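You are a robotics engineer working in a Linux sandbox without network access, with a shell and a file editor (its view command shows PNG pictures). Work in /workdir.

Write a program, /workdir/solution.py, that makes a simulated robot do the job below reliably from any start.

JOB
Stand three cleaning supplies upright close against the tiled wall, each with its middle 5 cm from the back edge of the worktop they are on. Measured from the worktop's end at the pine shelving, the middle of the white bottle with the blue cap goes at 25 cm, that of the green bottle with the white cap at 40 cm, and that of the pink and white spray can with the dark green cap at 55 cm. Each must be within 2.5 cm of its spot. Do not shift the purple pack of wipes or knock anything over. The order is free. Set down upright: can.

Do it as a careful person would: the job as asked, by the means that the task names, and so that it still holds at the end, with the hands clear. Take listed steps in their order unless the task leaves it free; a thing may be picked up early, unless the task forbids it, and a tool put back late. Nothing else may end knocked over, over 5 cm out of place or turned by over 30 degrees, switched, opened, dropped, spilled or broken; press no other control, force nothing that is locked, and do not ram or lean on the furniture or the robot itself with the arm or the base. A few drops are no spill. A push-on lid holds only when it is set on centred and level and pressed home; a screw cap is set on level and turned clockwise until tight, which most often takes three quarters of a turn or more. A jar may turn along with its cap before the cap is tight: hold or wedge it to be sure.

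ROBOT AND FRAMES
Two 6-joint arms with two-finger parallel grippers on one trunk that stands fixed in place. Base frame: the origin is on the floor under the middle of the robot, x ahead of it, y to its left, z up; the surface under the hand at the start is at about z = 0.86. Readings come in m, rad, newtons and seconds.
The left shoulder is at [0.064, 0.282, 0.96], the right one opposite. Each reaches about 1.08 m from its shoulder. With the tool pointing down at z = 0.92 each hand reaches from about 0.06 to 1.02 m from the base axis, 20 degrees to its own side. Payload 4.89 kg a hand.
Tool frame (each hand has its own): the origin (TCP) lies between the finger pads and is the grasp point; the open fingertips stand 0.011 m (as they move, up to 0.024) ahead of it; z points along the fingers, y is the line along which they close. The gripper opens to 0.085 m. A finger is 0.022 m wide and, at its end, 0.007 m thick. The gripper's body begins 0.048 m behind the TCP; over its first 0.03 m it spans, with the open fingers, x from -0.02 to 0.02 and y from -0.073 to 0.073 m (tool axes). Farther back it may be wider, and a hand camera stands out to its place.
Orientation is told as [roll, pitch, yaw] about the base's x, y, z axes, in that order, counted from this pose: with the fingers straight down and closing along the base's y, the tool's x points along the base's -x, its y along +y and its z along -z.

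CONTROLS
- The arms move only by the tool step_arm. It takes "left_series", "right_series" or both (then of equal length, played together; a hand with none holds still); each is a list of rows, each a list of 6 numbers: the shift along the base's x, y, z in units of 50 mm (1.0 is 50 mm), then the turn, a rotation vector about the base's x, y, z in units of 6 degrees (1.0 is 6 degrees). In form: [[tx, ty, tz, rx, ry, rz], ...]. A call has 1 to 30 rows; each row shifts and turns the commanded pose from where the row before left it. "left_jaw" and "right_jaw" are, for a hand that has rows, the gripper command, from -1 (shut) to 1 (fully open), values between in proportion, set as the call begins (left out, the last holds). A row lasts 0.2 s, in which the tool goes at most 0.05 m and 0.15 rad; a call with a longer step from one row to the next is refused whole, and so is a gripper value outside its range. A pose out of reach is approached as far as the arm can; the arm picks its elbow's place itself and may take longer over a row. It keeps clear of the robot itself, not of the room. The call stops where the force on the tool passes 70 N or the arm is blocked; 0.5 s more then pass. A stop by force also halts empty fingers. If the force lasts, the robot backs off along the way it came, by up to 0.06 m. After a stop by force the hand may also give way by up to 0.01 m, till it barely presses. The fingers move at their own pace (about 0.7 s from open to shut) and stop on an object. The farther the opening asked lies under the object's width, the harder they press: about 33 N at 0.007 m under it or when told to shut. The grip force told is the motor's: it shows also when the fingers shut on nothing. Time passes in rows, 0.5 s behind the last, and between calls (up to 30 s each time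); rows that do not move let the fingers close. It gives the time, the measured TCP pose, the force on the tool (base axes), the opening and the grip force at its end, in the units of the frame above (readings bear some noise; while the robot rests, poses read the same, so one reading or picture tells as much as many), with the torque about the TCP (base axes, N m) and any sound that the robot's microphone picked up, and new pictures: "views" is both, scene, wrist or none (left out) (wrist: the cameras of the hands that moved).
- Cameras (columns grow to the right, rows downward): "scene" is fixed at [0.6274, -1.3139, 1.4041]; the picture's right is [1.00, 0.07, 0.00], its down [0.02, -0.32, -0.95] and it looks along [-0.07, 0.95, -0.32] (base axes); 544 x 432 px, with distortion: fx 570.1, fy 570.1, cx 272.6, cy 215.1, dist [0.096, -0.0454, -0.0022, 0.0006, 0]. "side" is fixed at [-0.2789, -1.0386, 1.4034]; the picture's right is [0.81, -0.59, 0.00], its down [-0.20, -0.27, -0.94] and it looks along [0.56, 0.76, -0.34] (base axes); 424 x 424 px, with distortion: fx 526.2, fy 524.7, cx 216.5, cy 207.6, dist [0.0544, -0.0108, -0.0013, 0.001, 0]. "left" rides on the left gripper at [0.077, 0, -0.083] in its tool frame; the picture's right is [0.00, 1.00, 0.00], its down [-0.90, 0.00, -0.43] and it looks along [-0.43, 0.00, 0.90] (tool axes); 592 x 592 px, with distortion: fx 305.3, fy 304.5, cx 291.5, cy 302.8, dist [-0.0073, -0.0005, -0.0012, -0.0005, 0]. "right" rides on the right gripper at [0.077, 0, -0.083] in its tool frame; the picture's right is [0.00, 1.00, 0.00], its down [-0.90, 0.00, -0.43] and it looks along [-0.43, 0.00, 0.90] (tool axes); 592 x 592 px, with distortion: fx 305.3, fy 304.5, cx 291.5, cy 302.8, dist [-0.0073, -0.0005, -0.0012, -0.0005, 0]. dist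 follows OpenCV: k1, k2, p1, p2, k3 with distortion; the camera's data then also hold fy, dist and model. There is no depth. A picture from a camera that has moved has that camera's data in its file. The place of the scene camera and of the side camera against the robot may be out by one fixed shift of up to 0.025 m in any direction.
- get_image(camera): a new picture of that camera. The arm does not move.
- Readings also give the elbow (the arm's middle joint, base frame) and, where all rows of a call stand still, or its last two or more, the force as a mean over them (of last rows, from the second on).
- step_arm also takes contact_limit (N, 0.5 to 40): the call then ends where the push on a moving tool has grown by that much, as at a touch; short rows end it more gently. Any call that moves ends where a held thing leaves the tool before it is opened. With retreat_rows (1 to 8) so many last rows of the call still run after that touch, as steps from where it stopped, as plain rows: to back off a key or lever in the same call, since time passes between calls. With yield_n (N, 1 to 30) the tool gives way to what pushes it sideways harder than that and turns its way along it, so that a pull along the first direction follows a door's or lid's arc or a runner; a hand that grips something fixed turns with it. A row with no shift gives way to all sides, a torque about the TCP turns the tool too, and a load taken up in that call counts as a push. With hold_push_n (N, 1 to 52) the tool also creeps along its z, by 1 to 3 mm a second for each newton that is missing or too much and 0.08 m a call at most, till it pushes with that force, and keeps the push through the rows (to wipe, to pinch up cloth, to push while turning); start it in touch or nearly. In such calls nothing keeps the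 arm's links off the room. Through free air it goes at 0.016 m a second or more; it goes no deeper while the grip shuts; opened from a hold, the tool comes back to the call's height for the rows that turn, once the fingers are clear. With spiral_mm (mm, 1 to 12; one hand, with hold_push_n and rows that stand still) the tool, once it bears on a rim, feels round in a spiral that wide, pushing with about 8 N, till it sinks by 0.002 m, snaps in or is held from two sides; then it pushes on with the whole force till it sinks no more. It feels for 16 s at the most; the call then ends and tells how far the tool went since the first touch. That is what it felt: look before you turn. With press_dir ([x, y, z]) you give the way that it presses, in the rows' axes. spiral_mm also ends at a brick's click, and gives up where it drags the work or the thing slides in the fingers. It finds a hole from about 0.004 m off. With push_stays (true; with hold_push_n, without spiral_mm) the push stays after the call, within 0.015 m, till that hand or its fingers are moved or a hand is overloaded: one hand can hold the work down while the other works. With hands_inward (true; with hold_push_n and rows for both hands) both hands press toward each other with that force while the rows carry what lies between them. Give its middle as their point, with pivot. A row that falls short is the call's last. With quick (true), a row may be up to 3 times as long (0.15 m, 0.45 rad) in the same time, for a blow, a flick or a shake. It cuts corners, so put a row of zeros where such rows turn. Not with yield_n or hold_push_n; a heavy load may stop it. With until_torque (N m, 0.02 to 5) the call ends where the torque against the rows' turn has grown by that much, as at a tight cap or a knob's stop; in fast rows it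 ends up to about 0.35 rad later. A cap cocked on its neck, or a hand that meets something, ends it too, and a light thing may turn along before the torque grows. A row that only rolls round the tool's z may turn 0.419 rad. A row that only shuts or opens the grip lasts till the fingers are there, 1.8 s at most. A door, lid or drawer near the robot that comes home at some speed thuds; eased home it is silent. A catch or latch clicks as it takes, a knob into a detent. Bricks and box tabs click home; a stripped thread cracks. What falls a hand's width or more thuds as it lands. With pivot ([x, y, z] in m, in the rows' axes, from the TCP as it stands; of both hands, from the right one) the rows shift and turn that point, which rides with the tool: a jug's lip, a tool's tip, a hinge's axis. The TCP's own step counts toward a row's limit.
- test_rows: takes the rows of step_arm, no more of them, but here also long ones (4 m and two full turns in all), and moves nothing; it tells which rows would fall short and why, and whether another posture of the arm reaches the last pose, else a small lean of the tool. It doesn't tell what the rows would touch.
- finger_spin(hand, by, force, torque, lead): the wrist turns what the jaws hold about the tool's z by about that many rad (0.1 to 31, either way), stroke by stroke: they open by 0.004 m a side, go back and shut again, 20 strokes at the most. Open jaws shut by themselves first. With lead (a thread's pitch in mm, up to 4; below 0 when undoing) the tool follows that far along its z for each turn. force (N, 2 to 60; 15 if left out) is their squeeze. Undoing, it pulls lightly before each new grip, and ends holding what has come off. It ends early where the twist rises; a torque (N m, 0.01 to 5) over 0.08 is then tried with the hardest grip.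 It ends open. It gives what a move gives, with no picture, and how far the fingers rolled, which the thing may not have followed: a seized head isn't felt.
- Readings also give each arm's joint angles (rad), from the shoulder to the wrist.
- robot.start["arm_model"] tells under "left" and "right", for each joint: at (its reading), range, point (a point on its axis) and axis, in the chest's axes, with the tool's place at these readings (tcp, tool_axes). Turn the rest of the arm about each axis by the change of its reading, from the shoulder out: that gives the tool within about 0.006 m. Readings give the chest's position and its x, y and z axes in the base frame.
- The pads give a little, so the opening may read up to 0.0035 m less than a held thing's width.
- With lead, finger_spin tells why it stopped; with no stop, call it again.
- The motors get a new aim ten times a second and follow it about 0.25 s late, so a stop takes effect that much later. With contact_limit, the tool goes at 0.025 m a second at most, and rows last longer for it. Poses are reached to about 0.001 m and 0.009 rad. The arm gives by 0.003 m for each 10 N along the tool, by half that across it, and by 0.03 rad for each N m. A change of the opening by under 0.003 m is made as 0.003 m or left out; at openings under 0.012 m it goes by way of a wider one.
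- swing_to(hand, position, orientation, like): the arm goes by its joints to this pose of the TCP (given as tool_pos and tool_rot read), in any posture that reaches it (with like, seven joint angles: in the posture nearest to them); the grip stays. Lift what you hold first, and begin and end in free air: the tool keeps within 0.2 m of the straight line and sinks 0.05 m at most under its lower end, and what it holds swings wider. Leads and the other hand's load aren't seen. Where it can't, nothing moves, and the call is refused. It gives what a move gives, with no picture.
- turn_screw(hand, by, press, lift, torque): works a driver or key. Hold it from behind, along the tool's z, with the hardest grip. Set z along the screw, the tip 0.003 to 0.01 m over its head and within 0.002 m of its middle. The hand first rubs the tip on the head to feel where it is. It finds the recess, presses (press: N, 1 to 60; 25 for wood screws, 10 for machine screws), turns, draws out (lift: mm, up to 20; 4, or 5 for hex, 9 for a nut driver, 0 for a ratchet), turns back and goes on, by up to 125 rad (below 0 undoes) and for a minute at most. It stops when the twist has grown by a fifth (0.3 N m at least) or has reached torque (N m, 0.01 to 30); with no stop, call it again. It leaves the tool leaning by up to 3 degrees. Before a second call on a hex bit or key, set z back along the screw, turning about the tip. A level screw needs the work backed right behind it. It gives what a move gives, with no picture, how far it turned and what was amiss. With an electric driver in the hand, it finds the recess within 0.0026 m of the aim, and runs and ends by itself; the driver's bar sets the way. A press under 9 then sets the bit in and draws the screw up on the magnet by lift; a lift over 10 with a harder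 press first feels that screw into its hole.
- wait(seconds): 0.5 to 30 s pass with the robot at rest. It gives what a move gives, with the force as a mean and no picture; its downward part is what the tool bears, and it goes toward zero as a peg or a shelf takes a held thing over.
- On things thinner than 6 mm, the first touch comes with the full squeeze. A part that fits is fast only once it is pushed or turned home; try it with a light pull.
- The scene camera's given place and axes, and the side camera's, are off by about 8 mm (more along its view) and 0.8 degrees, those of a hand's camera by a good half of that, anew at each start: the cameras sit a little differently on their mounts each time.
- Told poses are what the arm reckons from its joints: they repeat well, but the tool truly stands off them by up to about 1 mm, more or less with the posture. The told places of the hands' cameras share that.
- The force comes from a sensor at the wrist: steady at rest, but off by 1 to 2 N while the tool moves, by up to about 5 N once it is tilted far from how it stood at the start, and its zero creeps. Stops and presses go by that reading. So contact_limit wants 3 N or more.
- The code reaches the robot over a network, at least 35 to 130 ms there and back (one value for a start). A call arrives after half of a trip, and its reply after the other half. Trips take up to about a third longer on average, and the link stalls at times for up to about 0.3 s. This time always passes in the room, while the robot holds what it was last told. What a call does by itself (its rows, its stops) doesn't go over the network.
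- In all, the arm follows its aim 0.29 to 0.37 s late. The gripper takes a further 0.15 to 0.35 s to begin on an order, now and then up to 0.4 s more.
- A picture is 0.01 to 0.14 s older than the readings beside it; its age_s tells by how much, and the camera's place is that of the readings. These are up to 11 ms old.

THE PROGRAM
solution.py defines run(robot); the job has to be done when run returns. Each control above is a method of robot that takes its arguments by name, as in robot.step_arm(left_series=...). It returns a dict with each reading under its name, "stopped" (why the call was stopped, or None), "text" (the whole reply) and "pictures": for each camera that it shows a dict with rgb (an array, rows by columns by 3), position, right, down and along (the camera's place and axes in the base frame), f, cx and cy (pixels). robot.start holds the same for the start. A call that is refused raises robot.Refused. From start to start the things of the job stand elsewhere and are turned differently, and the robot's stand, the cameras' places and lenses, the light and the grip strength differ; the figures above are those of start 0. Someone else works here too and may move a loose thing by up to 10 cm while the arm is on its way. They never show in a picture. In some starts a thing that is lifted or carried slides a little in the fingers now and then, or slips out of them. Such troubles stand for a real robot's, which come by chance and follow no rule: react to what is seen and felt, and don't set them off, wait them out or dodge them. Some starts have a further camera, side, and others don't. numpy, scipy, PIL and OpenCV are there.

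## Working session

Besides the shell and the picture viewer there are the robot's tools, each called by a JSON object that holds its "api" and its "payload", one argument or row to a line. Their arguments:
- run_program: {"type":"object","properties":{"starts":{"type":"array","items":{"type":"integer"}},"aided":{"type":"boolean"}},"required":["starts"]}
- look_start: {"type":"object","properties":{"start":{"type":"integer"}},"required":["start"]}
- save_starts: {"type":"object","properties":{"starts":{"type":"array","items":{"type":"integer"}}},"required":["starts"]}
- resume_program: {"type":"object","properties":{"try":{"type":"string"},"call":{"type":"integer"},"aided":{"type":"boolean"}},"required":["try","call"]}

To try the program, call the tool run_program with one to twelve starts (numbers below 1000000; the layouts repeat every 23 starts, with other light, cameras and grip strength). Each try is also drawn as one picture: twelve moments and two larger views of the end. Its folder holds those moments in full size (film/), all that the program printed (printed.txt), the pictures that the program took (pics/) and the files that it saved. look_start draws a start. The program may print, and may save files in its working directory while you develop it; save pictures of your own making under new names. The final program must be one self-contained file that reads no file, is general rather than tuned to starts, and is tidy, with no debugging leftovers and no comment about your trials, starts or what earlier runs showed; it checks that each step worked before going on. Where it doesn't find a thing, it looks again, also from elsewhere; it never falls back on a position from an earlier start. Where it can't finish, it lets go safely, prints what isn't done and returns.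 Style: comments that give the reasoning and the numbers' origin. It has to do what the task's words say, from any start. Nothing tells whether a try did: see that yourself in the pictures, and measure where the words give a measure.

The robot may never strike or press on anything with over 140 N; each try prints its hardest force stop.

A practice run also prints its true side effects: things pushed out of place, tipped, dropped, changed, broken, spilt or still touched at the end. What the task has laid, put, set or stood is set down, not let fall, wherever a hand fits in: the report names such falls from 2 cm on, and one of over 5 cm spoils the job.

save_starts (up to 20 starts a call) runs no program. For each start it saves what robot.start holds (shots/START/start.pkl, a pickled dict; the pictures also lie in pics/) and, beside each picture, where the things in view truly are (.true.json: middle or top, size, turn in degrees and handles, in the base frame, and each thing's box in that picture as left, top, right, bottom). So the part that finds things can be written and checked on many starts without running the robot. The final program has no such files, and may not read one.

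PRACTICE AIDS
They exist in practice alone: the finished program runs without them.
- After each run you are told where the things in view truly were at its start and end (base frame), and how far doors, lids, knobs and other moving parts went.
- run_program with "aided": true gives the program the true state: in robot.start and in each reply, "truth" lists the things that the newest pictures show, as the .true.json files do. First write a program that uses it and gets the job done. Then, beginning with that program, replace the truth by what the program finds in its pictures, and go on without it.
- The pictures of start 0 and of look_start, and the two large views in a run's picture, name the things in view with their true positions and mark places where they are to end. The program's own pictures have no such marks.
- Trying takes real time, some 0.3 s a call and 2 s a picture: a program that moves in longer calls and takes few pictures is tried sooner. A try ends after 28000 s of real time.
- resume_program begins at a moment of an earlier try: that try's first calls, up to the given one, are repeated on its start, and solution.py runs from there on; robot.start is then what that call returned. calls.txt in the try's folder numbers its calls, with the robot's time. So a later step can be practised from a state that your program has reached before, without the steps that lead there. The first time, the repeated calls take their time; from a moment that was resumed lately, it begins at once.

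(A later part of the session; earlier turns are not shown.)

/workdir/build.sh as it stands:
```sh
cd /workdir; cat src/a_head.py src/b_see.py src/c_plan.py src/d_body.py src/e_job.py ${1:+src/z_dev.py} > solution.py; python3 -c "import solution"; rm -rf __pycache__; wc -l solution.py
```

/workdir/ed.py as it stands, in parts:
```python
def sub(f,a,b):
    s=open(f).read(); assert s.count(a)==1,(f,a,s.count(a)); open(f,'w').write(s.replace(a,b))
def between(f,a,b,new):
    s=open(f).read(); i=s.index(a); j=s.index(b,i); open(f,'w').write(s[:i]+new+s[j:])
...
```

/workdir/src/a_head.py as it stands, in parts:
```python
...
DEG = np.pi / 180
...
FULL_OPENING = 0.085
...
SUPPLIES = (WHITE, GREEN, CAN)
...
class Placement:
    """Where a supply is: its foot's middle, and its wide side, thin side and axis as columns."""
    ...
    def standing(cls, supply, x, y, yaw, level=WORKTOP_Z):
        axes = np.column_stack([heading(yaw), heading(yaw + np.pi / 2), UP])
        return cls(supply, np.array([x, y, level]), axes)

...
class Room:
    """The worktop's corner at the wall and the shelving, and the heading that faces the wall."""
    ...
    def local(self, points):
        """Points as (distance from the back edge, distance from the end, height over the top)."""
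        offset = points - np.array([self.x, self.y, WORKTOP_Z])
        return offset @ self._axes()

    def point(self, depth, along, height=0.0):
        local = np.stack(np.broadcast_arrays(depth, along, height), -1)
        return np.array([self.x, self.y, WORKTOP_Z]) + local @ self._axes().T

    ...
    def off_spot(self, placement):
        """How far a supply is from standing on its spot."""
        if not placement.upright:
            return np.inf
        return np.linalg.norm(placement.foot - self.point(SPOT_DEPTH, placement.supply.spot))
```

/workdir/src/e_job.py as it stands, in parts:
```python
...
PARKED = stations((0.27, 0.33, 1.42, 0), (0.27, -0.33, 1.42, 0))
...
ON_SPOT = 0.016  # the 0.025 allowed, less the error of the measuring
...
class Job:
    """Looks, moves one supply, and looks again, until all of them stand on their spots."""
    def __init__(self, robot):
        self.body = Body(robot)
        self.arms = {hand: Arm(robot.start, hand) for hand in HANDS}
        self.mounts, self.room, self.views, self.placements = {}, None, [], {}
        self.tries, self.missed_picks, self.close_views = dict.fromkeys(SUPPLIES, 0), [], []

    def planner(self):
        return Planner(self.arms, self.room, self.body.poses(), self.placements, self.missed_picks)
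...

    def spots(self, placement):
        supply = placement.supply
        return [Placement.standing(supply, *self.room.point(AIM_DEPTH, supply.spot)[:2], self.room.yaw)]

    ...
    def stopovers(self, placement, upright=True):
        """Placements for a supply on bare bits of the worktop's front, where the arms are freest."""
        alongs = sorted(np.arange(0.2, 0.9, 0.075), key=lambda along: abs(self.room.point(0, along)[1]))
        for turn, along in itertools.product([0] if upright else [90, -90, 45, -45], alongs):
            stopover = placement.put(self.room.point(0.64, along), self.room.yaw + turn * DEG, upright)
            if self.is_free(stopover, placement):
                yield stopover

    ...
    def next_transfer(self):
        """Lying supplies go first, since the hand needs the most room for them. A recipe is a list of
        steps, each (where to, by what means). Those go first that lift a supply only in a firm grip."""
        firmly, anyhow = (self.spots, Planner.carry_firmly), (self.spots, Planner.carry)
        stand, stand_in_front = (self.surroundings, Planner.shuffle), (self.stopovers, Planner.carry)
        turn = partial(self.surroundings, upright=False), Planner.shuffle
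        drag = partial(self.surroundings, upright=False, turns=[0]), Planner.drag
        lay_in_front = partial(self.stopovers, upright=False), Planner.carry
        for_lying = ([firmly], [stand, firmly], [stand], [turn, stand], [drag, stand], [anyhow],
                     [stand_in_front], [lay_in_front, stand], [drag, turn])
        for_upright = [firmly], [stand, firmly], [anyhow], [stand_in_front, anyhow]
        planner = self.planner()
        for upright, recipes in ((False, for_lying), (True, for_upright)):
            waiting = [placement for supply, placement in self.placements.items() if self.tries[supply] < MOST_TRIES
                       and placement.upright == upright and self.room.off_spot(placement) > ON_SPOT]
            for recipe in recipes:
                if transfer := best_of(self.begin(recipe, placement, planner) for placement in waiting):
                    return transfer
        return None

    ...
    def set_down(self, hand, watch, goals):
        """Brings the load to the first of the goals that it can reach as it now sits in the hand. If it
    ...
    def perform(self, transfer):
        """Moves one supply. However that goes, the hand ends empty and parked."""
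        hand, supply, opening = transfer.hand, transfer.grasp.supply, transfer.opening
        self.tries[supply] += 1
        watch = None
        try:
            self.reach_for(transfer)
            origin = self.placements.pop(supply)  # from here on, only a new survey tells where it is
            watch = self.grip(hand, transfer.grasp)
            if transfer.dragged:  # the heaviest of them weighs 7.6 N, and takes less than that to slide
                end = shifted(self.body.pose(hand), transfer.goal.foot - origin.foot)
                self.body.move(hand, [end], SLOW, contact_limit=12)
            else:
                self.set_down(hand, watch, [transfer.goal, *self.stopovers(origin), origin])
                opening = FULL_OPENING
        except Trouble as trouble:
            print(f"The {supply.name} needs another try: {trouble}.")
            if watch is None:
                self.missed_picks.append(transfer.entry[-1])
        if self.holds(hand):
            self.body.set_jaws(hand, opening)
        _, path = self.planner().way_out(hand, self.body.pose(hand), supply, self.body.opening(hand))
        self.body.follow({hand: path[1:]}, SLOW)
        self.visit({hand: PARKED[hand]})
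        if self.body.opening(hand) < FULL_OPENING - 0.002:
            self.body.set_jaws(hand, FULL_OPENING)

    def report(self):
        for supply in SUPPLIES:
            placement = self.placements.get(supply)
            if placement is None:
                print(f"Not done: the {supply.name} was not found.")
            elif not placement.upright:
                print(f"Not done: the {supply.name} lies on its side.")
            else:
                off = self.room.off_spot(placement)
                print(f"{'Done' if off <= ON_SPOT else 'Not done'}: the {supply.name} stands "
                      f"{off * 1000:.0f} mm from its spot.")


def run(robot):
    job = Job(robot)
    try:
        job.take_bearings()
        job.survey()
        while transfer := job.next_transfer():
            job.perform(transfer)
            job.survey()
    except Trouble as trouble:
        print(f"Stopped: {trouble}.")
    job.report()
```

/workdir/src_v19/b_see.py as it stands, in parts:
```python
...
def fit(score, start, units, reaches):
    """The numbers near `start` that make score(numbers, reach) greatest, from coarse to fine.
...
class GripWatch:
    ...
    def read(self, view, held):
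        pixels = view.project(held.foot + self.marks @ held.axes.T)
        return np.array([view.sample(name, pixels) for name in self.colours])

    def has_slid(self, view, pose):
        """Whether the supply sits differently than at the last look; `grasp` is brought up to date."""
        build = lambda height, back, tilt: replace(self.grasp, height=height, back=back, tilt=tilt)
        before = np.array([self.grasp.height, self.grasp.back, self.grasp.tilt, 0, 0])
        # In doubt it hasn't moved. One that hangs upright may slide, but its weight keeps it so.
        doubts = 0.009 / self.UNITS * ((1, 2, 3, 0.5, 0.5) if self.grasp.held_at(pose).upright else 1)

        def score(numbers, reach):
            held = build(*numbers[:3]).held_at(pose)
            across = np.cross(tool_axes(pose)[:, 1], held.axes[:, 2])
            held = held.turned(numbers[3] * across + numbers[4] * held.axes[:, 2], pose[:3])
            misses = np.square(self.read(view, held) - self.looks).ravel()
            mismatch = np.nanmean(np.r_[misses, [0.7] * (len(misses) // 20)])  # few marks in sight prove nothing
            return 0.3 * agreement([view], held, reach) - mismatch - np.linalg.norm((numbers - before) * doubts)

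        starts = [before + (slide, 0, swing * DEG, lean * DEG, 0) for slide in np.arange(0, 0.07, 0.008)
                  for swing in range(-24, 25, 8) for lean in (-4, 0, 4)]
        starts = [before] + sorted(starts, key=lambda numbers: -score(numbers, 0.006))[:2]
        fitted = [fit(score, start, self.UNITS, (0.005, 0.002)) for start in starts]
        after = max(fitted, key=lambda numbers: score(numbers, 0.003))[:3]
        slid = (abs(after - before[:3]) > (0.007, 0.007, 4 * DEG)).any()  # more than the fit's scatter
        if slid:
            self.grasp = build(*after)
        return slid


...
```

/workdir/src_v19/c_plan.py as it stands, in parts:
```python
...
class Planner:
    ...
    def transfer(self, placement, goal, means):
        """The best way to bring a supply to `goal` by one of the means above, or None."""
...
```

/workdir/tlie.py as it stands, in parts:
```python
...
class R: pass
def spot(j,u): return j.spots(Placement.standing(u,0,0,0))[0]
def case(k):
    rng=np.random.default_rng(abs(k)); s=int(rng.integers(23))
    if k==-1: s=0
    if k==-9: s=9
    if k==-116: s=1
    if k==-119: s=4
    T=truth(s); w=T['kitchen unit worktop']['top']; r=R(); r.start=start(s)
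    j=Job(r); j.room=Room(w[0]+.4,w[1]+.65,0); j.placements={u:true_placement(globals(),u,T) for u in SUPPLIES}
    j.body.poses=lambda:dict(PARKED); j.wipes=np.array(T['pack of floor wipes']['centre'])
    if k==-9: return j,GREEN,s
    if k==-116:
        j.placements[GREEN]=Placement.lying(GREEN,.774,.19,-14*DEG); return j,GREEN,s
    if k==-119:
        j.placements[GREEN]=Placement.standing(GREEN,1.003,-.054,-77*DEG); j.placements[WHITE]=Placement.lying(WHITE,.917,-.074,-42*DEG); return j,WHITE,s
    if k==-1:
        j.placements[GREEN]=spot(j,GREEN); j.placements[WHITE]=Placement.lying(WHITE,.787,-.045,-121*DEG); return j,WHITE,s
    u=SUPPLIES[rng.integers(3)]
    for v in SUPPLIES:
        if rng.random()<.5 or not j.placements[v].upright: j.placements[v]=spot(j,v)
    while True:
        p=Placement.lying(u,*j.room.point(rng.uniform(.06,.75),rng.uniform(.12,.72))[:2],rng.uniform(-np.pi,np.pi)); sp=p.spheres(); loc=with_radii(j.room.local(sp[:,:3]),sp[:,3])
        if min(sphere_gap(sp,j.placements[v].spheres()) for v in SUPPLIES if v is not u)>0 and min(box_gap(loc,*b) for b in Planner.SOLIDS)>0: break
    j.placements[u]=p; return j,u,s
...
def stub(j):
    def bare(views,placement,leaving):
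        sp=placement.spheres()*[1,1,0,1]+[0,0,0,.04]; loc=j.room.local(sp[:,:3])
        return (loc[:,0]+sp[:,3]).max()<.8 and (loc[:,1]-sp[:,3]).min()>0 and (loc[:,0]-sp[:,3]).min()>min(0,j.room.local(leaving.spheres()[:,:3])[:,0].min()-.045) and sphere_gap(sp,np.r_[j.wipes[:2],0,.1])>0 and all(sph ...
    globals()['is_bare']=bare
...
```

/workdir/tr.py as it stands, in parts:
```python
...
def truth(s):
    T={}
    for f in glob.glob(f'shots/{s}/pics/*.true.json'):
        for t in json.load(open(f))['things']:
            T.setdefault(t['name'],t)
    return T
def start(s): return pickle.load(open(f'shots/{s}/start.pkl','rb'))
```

View /workdir/pics/a.png

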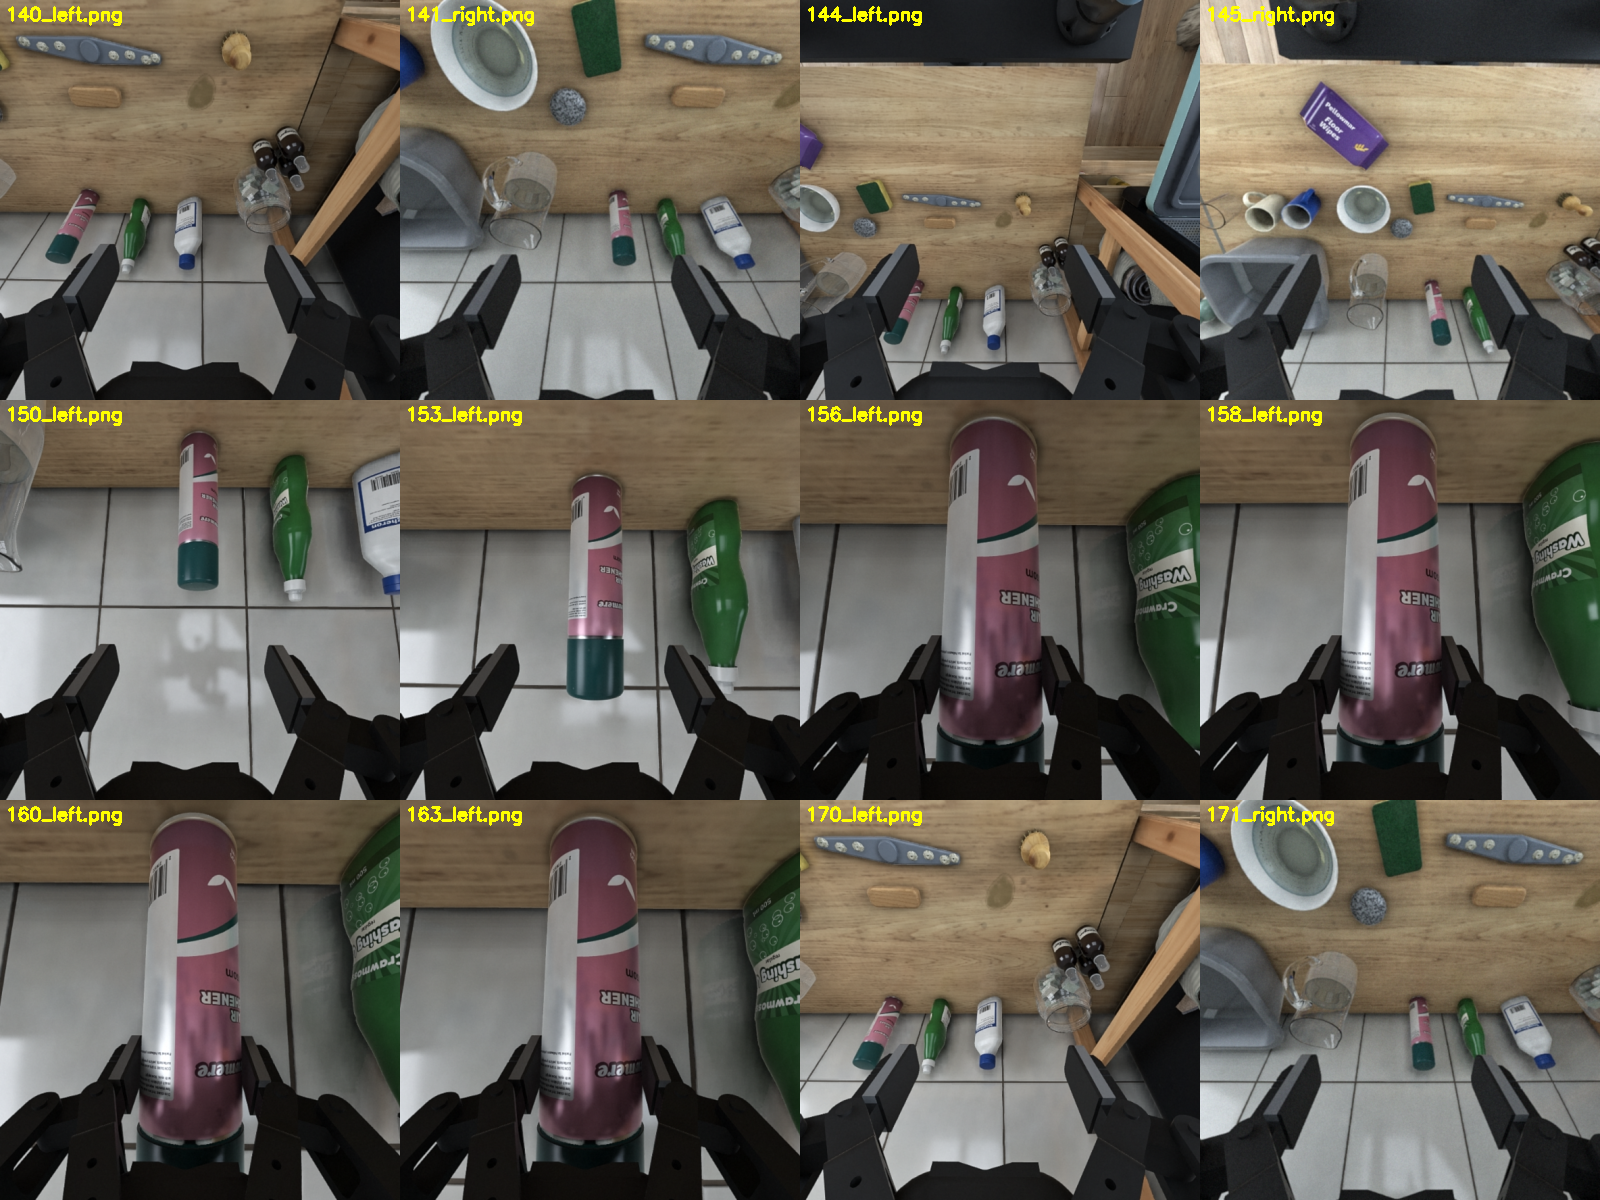

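```bash
cd /workdir; python3 - <<'E'
from ed import *
sub(J,"""        self.tries, self.missed_picks, self.close_views = dict.fromkeys(SUPPLIES, 0), [], []
""","""        self.tries, self.missed_picks, self.close_views = dict.fromkeys(SUPPLIES, 0), [], []
        self.fallen = set()  # supplies that have slipped out and not been set down since
""")
sub(J,"""    def spots(self, placement):
""",'''    def is_done(self, placement):
        """A supply that has merely fallen onto its spot is still to be set down there."""
        return self.room.off_spot(placement) <= ON_SPOT and placement.supply not in self.fallen

    def spots(self, placement):
''')
sub(J,"and placement.upright == upright and self.room.off_spot(placement) > ON_SPOT]","and placement.upright == upright and not self.is_done(placement)]")
sub(J,"""                self.set_down(hand, watch, [transfer.goal, *self.stopovers(origin), origin])
                opening = FULL_OPENING
""","""                self.set_down(hand, watch, [transfer.goal, *self.stopovers(origin), origin])
                self.fallen.discard(supply)
                opening = FULL_OPENING
""")
sub(J,"""                self.missed_picks.append(transfer.entry[-1])
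""","""                self.missed_picks.append(transfer.entry[-1])
            else:
                self.fallen.add(supply)
""")
between(J,"                off = self.room.off_spot(placement)\n","\n\ndef run(robot)",'''                verdict = "Done" if self.is_done(placement) else "Not done"
                print(f"{verdict}: the {supply.name} stands {self.room.off_spot(placement) * 1000:.0f} mm "
                      f"from its spot{', where it fell' if supply in self.fallen else ''}.")
''')
sub(B,"""        starts = [before + (slide, 0, swing * DEG, lean * DEG, 0) for slide in np.arange(0, 0.07, 0.008)
                  for swing in range(-24, 25, 8) for lean in (-4, 0, 4)]
        starts = [before] + sorted(starts, key=lambda numbers: -score(numbers, 0.006))[:2]
        fitted = [fit(score, start, self.UNITS, (0.005, 0.002)) for start in starts]
""","""        seeds = [before + (slide, 0, swing * DEG, lean * DEG, 0) for slide in np.arange(0, 0.07, 0.008)
                 for swing in range(-24, 25, 8) for lean in (-4, 0, 4)]
        seeds = [before] + sorted(seeds, key=lambda numbers: -score(numbers, 0.006))[:2]
        fitted = [fit(score, seed, self.UNITS, (0.005, 0.002)) for seed in seeds]
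""")
E
tail -32 src/e_job.py
cat > tfall.py <<'E'
"""offline: a supply that has fallen onto its spot gets a transfer"""
import sys; sys.argv=['x','k']
exec(open('tlie.py').read())
for s in (3,4,13):
  for u in SUPPLIES:
    row=[]
    for depth,yaw in ((.04,4),(.055,-25),(.06,40),(.05,85)):
        T=truth(s); w=T['kitchen unit worktop']['top']; r=R(); r.start=start(s)
        j=Job(r); j.room=Room(w[0]+.4,w[1]+.65,0); j.placements={v:spot(j,v) for v in SUPPLIES}
        j.body.poses=lambda:dict(PARKED); j.wipes=np.array(T['pack of floor wipes']['centre']); stub(j)
        j.placements[u]=Placement.standing(u,*j.room.point(depth,u.spot)[:2],yaw*DEG); j.fallen={u}; t0=time.time()
        t=j.next_transfer(); row.append('y%d:%s %.0fs'%(yaw,t and '%s h%d t%d%s d%.2f'%(t.hand[0],t.grasp.height*1e3,t.grasp.tilt/DEG,'' if t.grasp.firm else 'W',j.room.local(t.goal.foot)[0]),time.time()-t0))
    print(s,u.name[:5],*row,sep=' | ',flush=True)
j.report()
E
python3 tfall.py
```

```text
        if self.holds(hand):
            self.body.set_jaws(hand, opening)
        _, path = self.planner().way_out(hand, self.body.pose(hand), supply, self.body.opening(hand))
        self.body.follow({hand: path[1:]}, SLOW)
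        self.visit({hand: PARKED[hand]})
        if self.body.opening(hand) < FULL_OPENING - 0.002:
            self.body.set_jaws(hand, FULL_OPENING)

    def report(self):
        for supply in SUPPLIES:
            placement = self.placements.get(supply)
            if placement is None:
                print(f"Not done: the {supply.name} was not found.")
            elif not placement.upright:
                print(f"Not done: the {supply.name} lies on its side.")
            else:
                verdict = "Done" if self.is_done(placement) else "Not done"
                print(f"{verdict}: the {supply.name} stands {self.room.off_spot(placement) * 1000:.0f} mm "
                      f"from its spot{', where it fell' if supply in self.fallen else ''}.")


def run(robot):
    job = Job(robot)
    try:
        job.take_bearings()
        job.survey()
        while transfer := job.next_transfer():
            job.perform(transfer)
            job.survey()
    except Trouble as trouble:
        print(f"Stopped: {trouble}.")
    job.report()
3 | white | y4:l h143 t37 d0.05 1s | y-25:l h143 t37 d0.05 1s | y40:l h120 t55 d0.05 1s | y85:l h143 t37W d0.16 11s
3 | green | y4:l h105 t50 d0.05 1s | y-25:r h105 t50 d0.05 0s | y40:l h105 t50 d0.05 0s | y85:l h117 t43W d0.15 8s
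3 | spray | y4:l h135 t56 d0.05 1s | y-25:l h135 t56 d0.05 1s | y40:l h135 t56 d0.05 1s | y85:l h135 t56 d0.05 1s
4 | white | y4:l h143 t37 d0.05 1s | y-25:None 1s | y40:r h120 t55 d0.05 1s | y85:None 0s
4 | green | y4:r h105 t50 d0.05 0s | y-25:r h105 t50 d0.05 0s | y40:r h130 t36 d0.05 0s | y85:r h105 t50W d0.15 9s
4 | spray | y4:r h135 t56 d0.05 1s | y-25:r h135 t56 d0.05 1s | y40:r h135 t56 d0.05 1s | y85:r h135 t56 d0.05 1s
13 | white | y4:l h143 t37 d0.05 1s | y-25:l h143 t37 d0.05 1s | y40:l h120 t55 d0.05 1s | y85:l h143 t37W d0.15 7s
13 | green | y4:l h105 t50 d0.05 0s | y-25:l h117 t43 d0.05 0s | y40:l h105 t50 d0.05 0s | y85:l h117 t43W d0.15 6s
13 | spray | y4:l h135 t56 d0.05 1s | y-25:l h135 t56 d0.05 1s | y40:l h135 t56 d0.05 1s | y85:l h135 t56 d0.05 1s
Done: the white bottle stands 4 mm from its spot.
Done: the green bottle stands 4 mm from its spot.
Not done: the spray can stands 0 mm from its spot, where it fell.
```

```bash
cd /workdir; sh build.sh; cp solution.py solution_v20.py; rm -rf src_v20; cp -r src src_v20; awk 'length>120' solution.py | wc -l
```

```text
1427 solution.py
0
```

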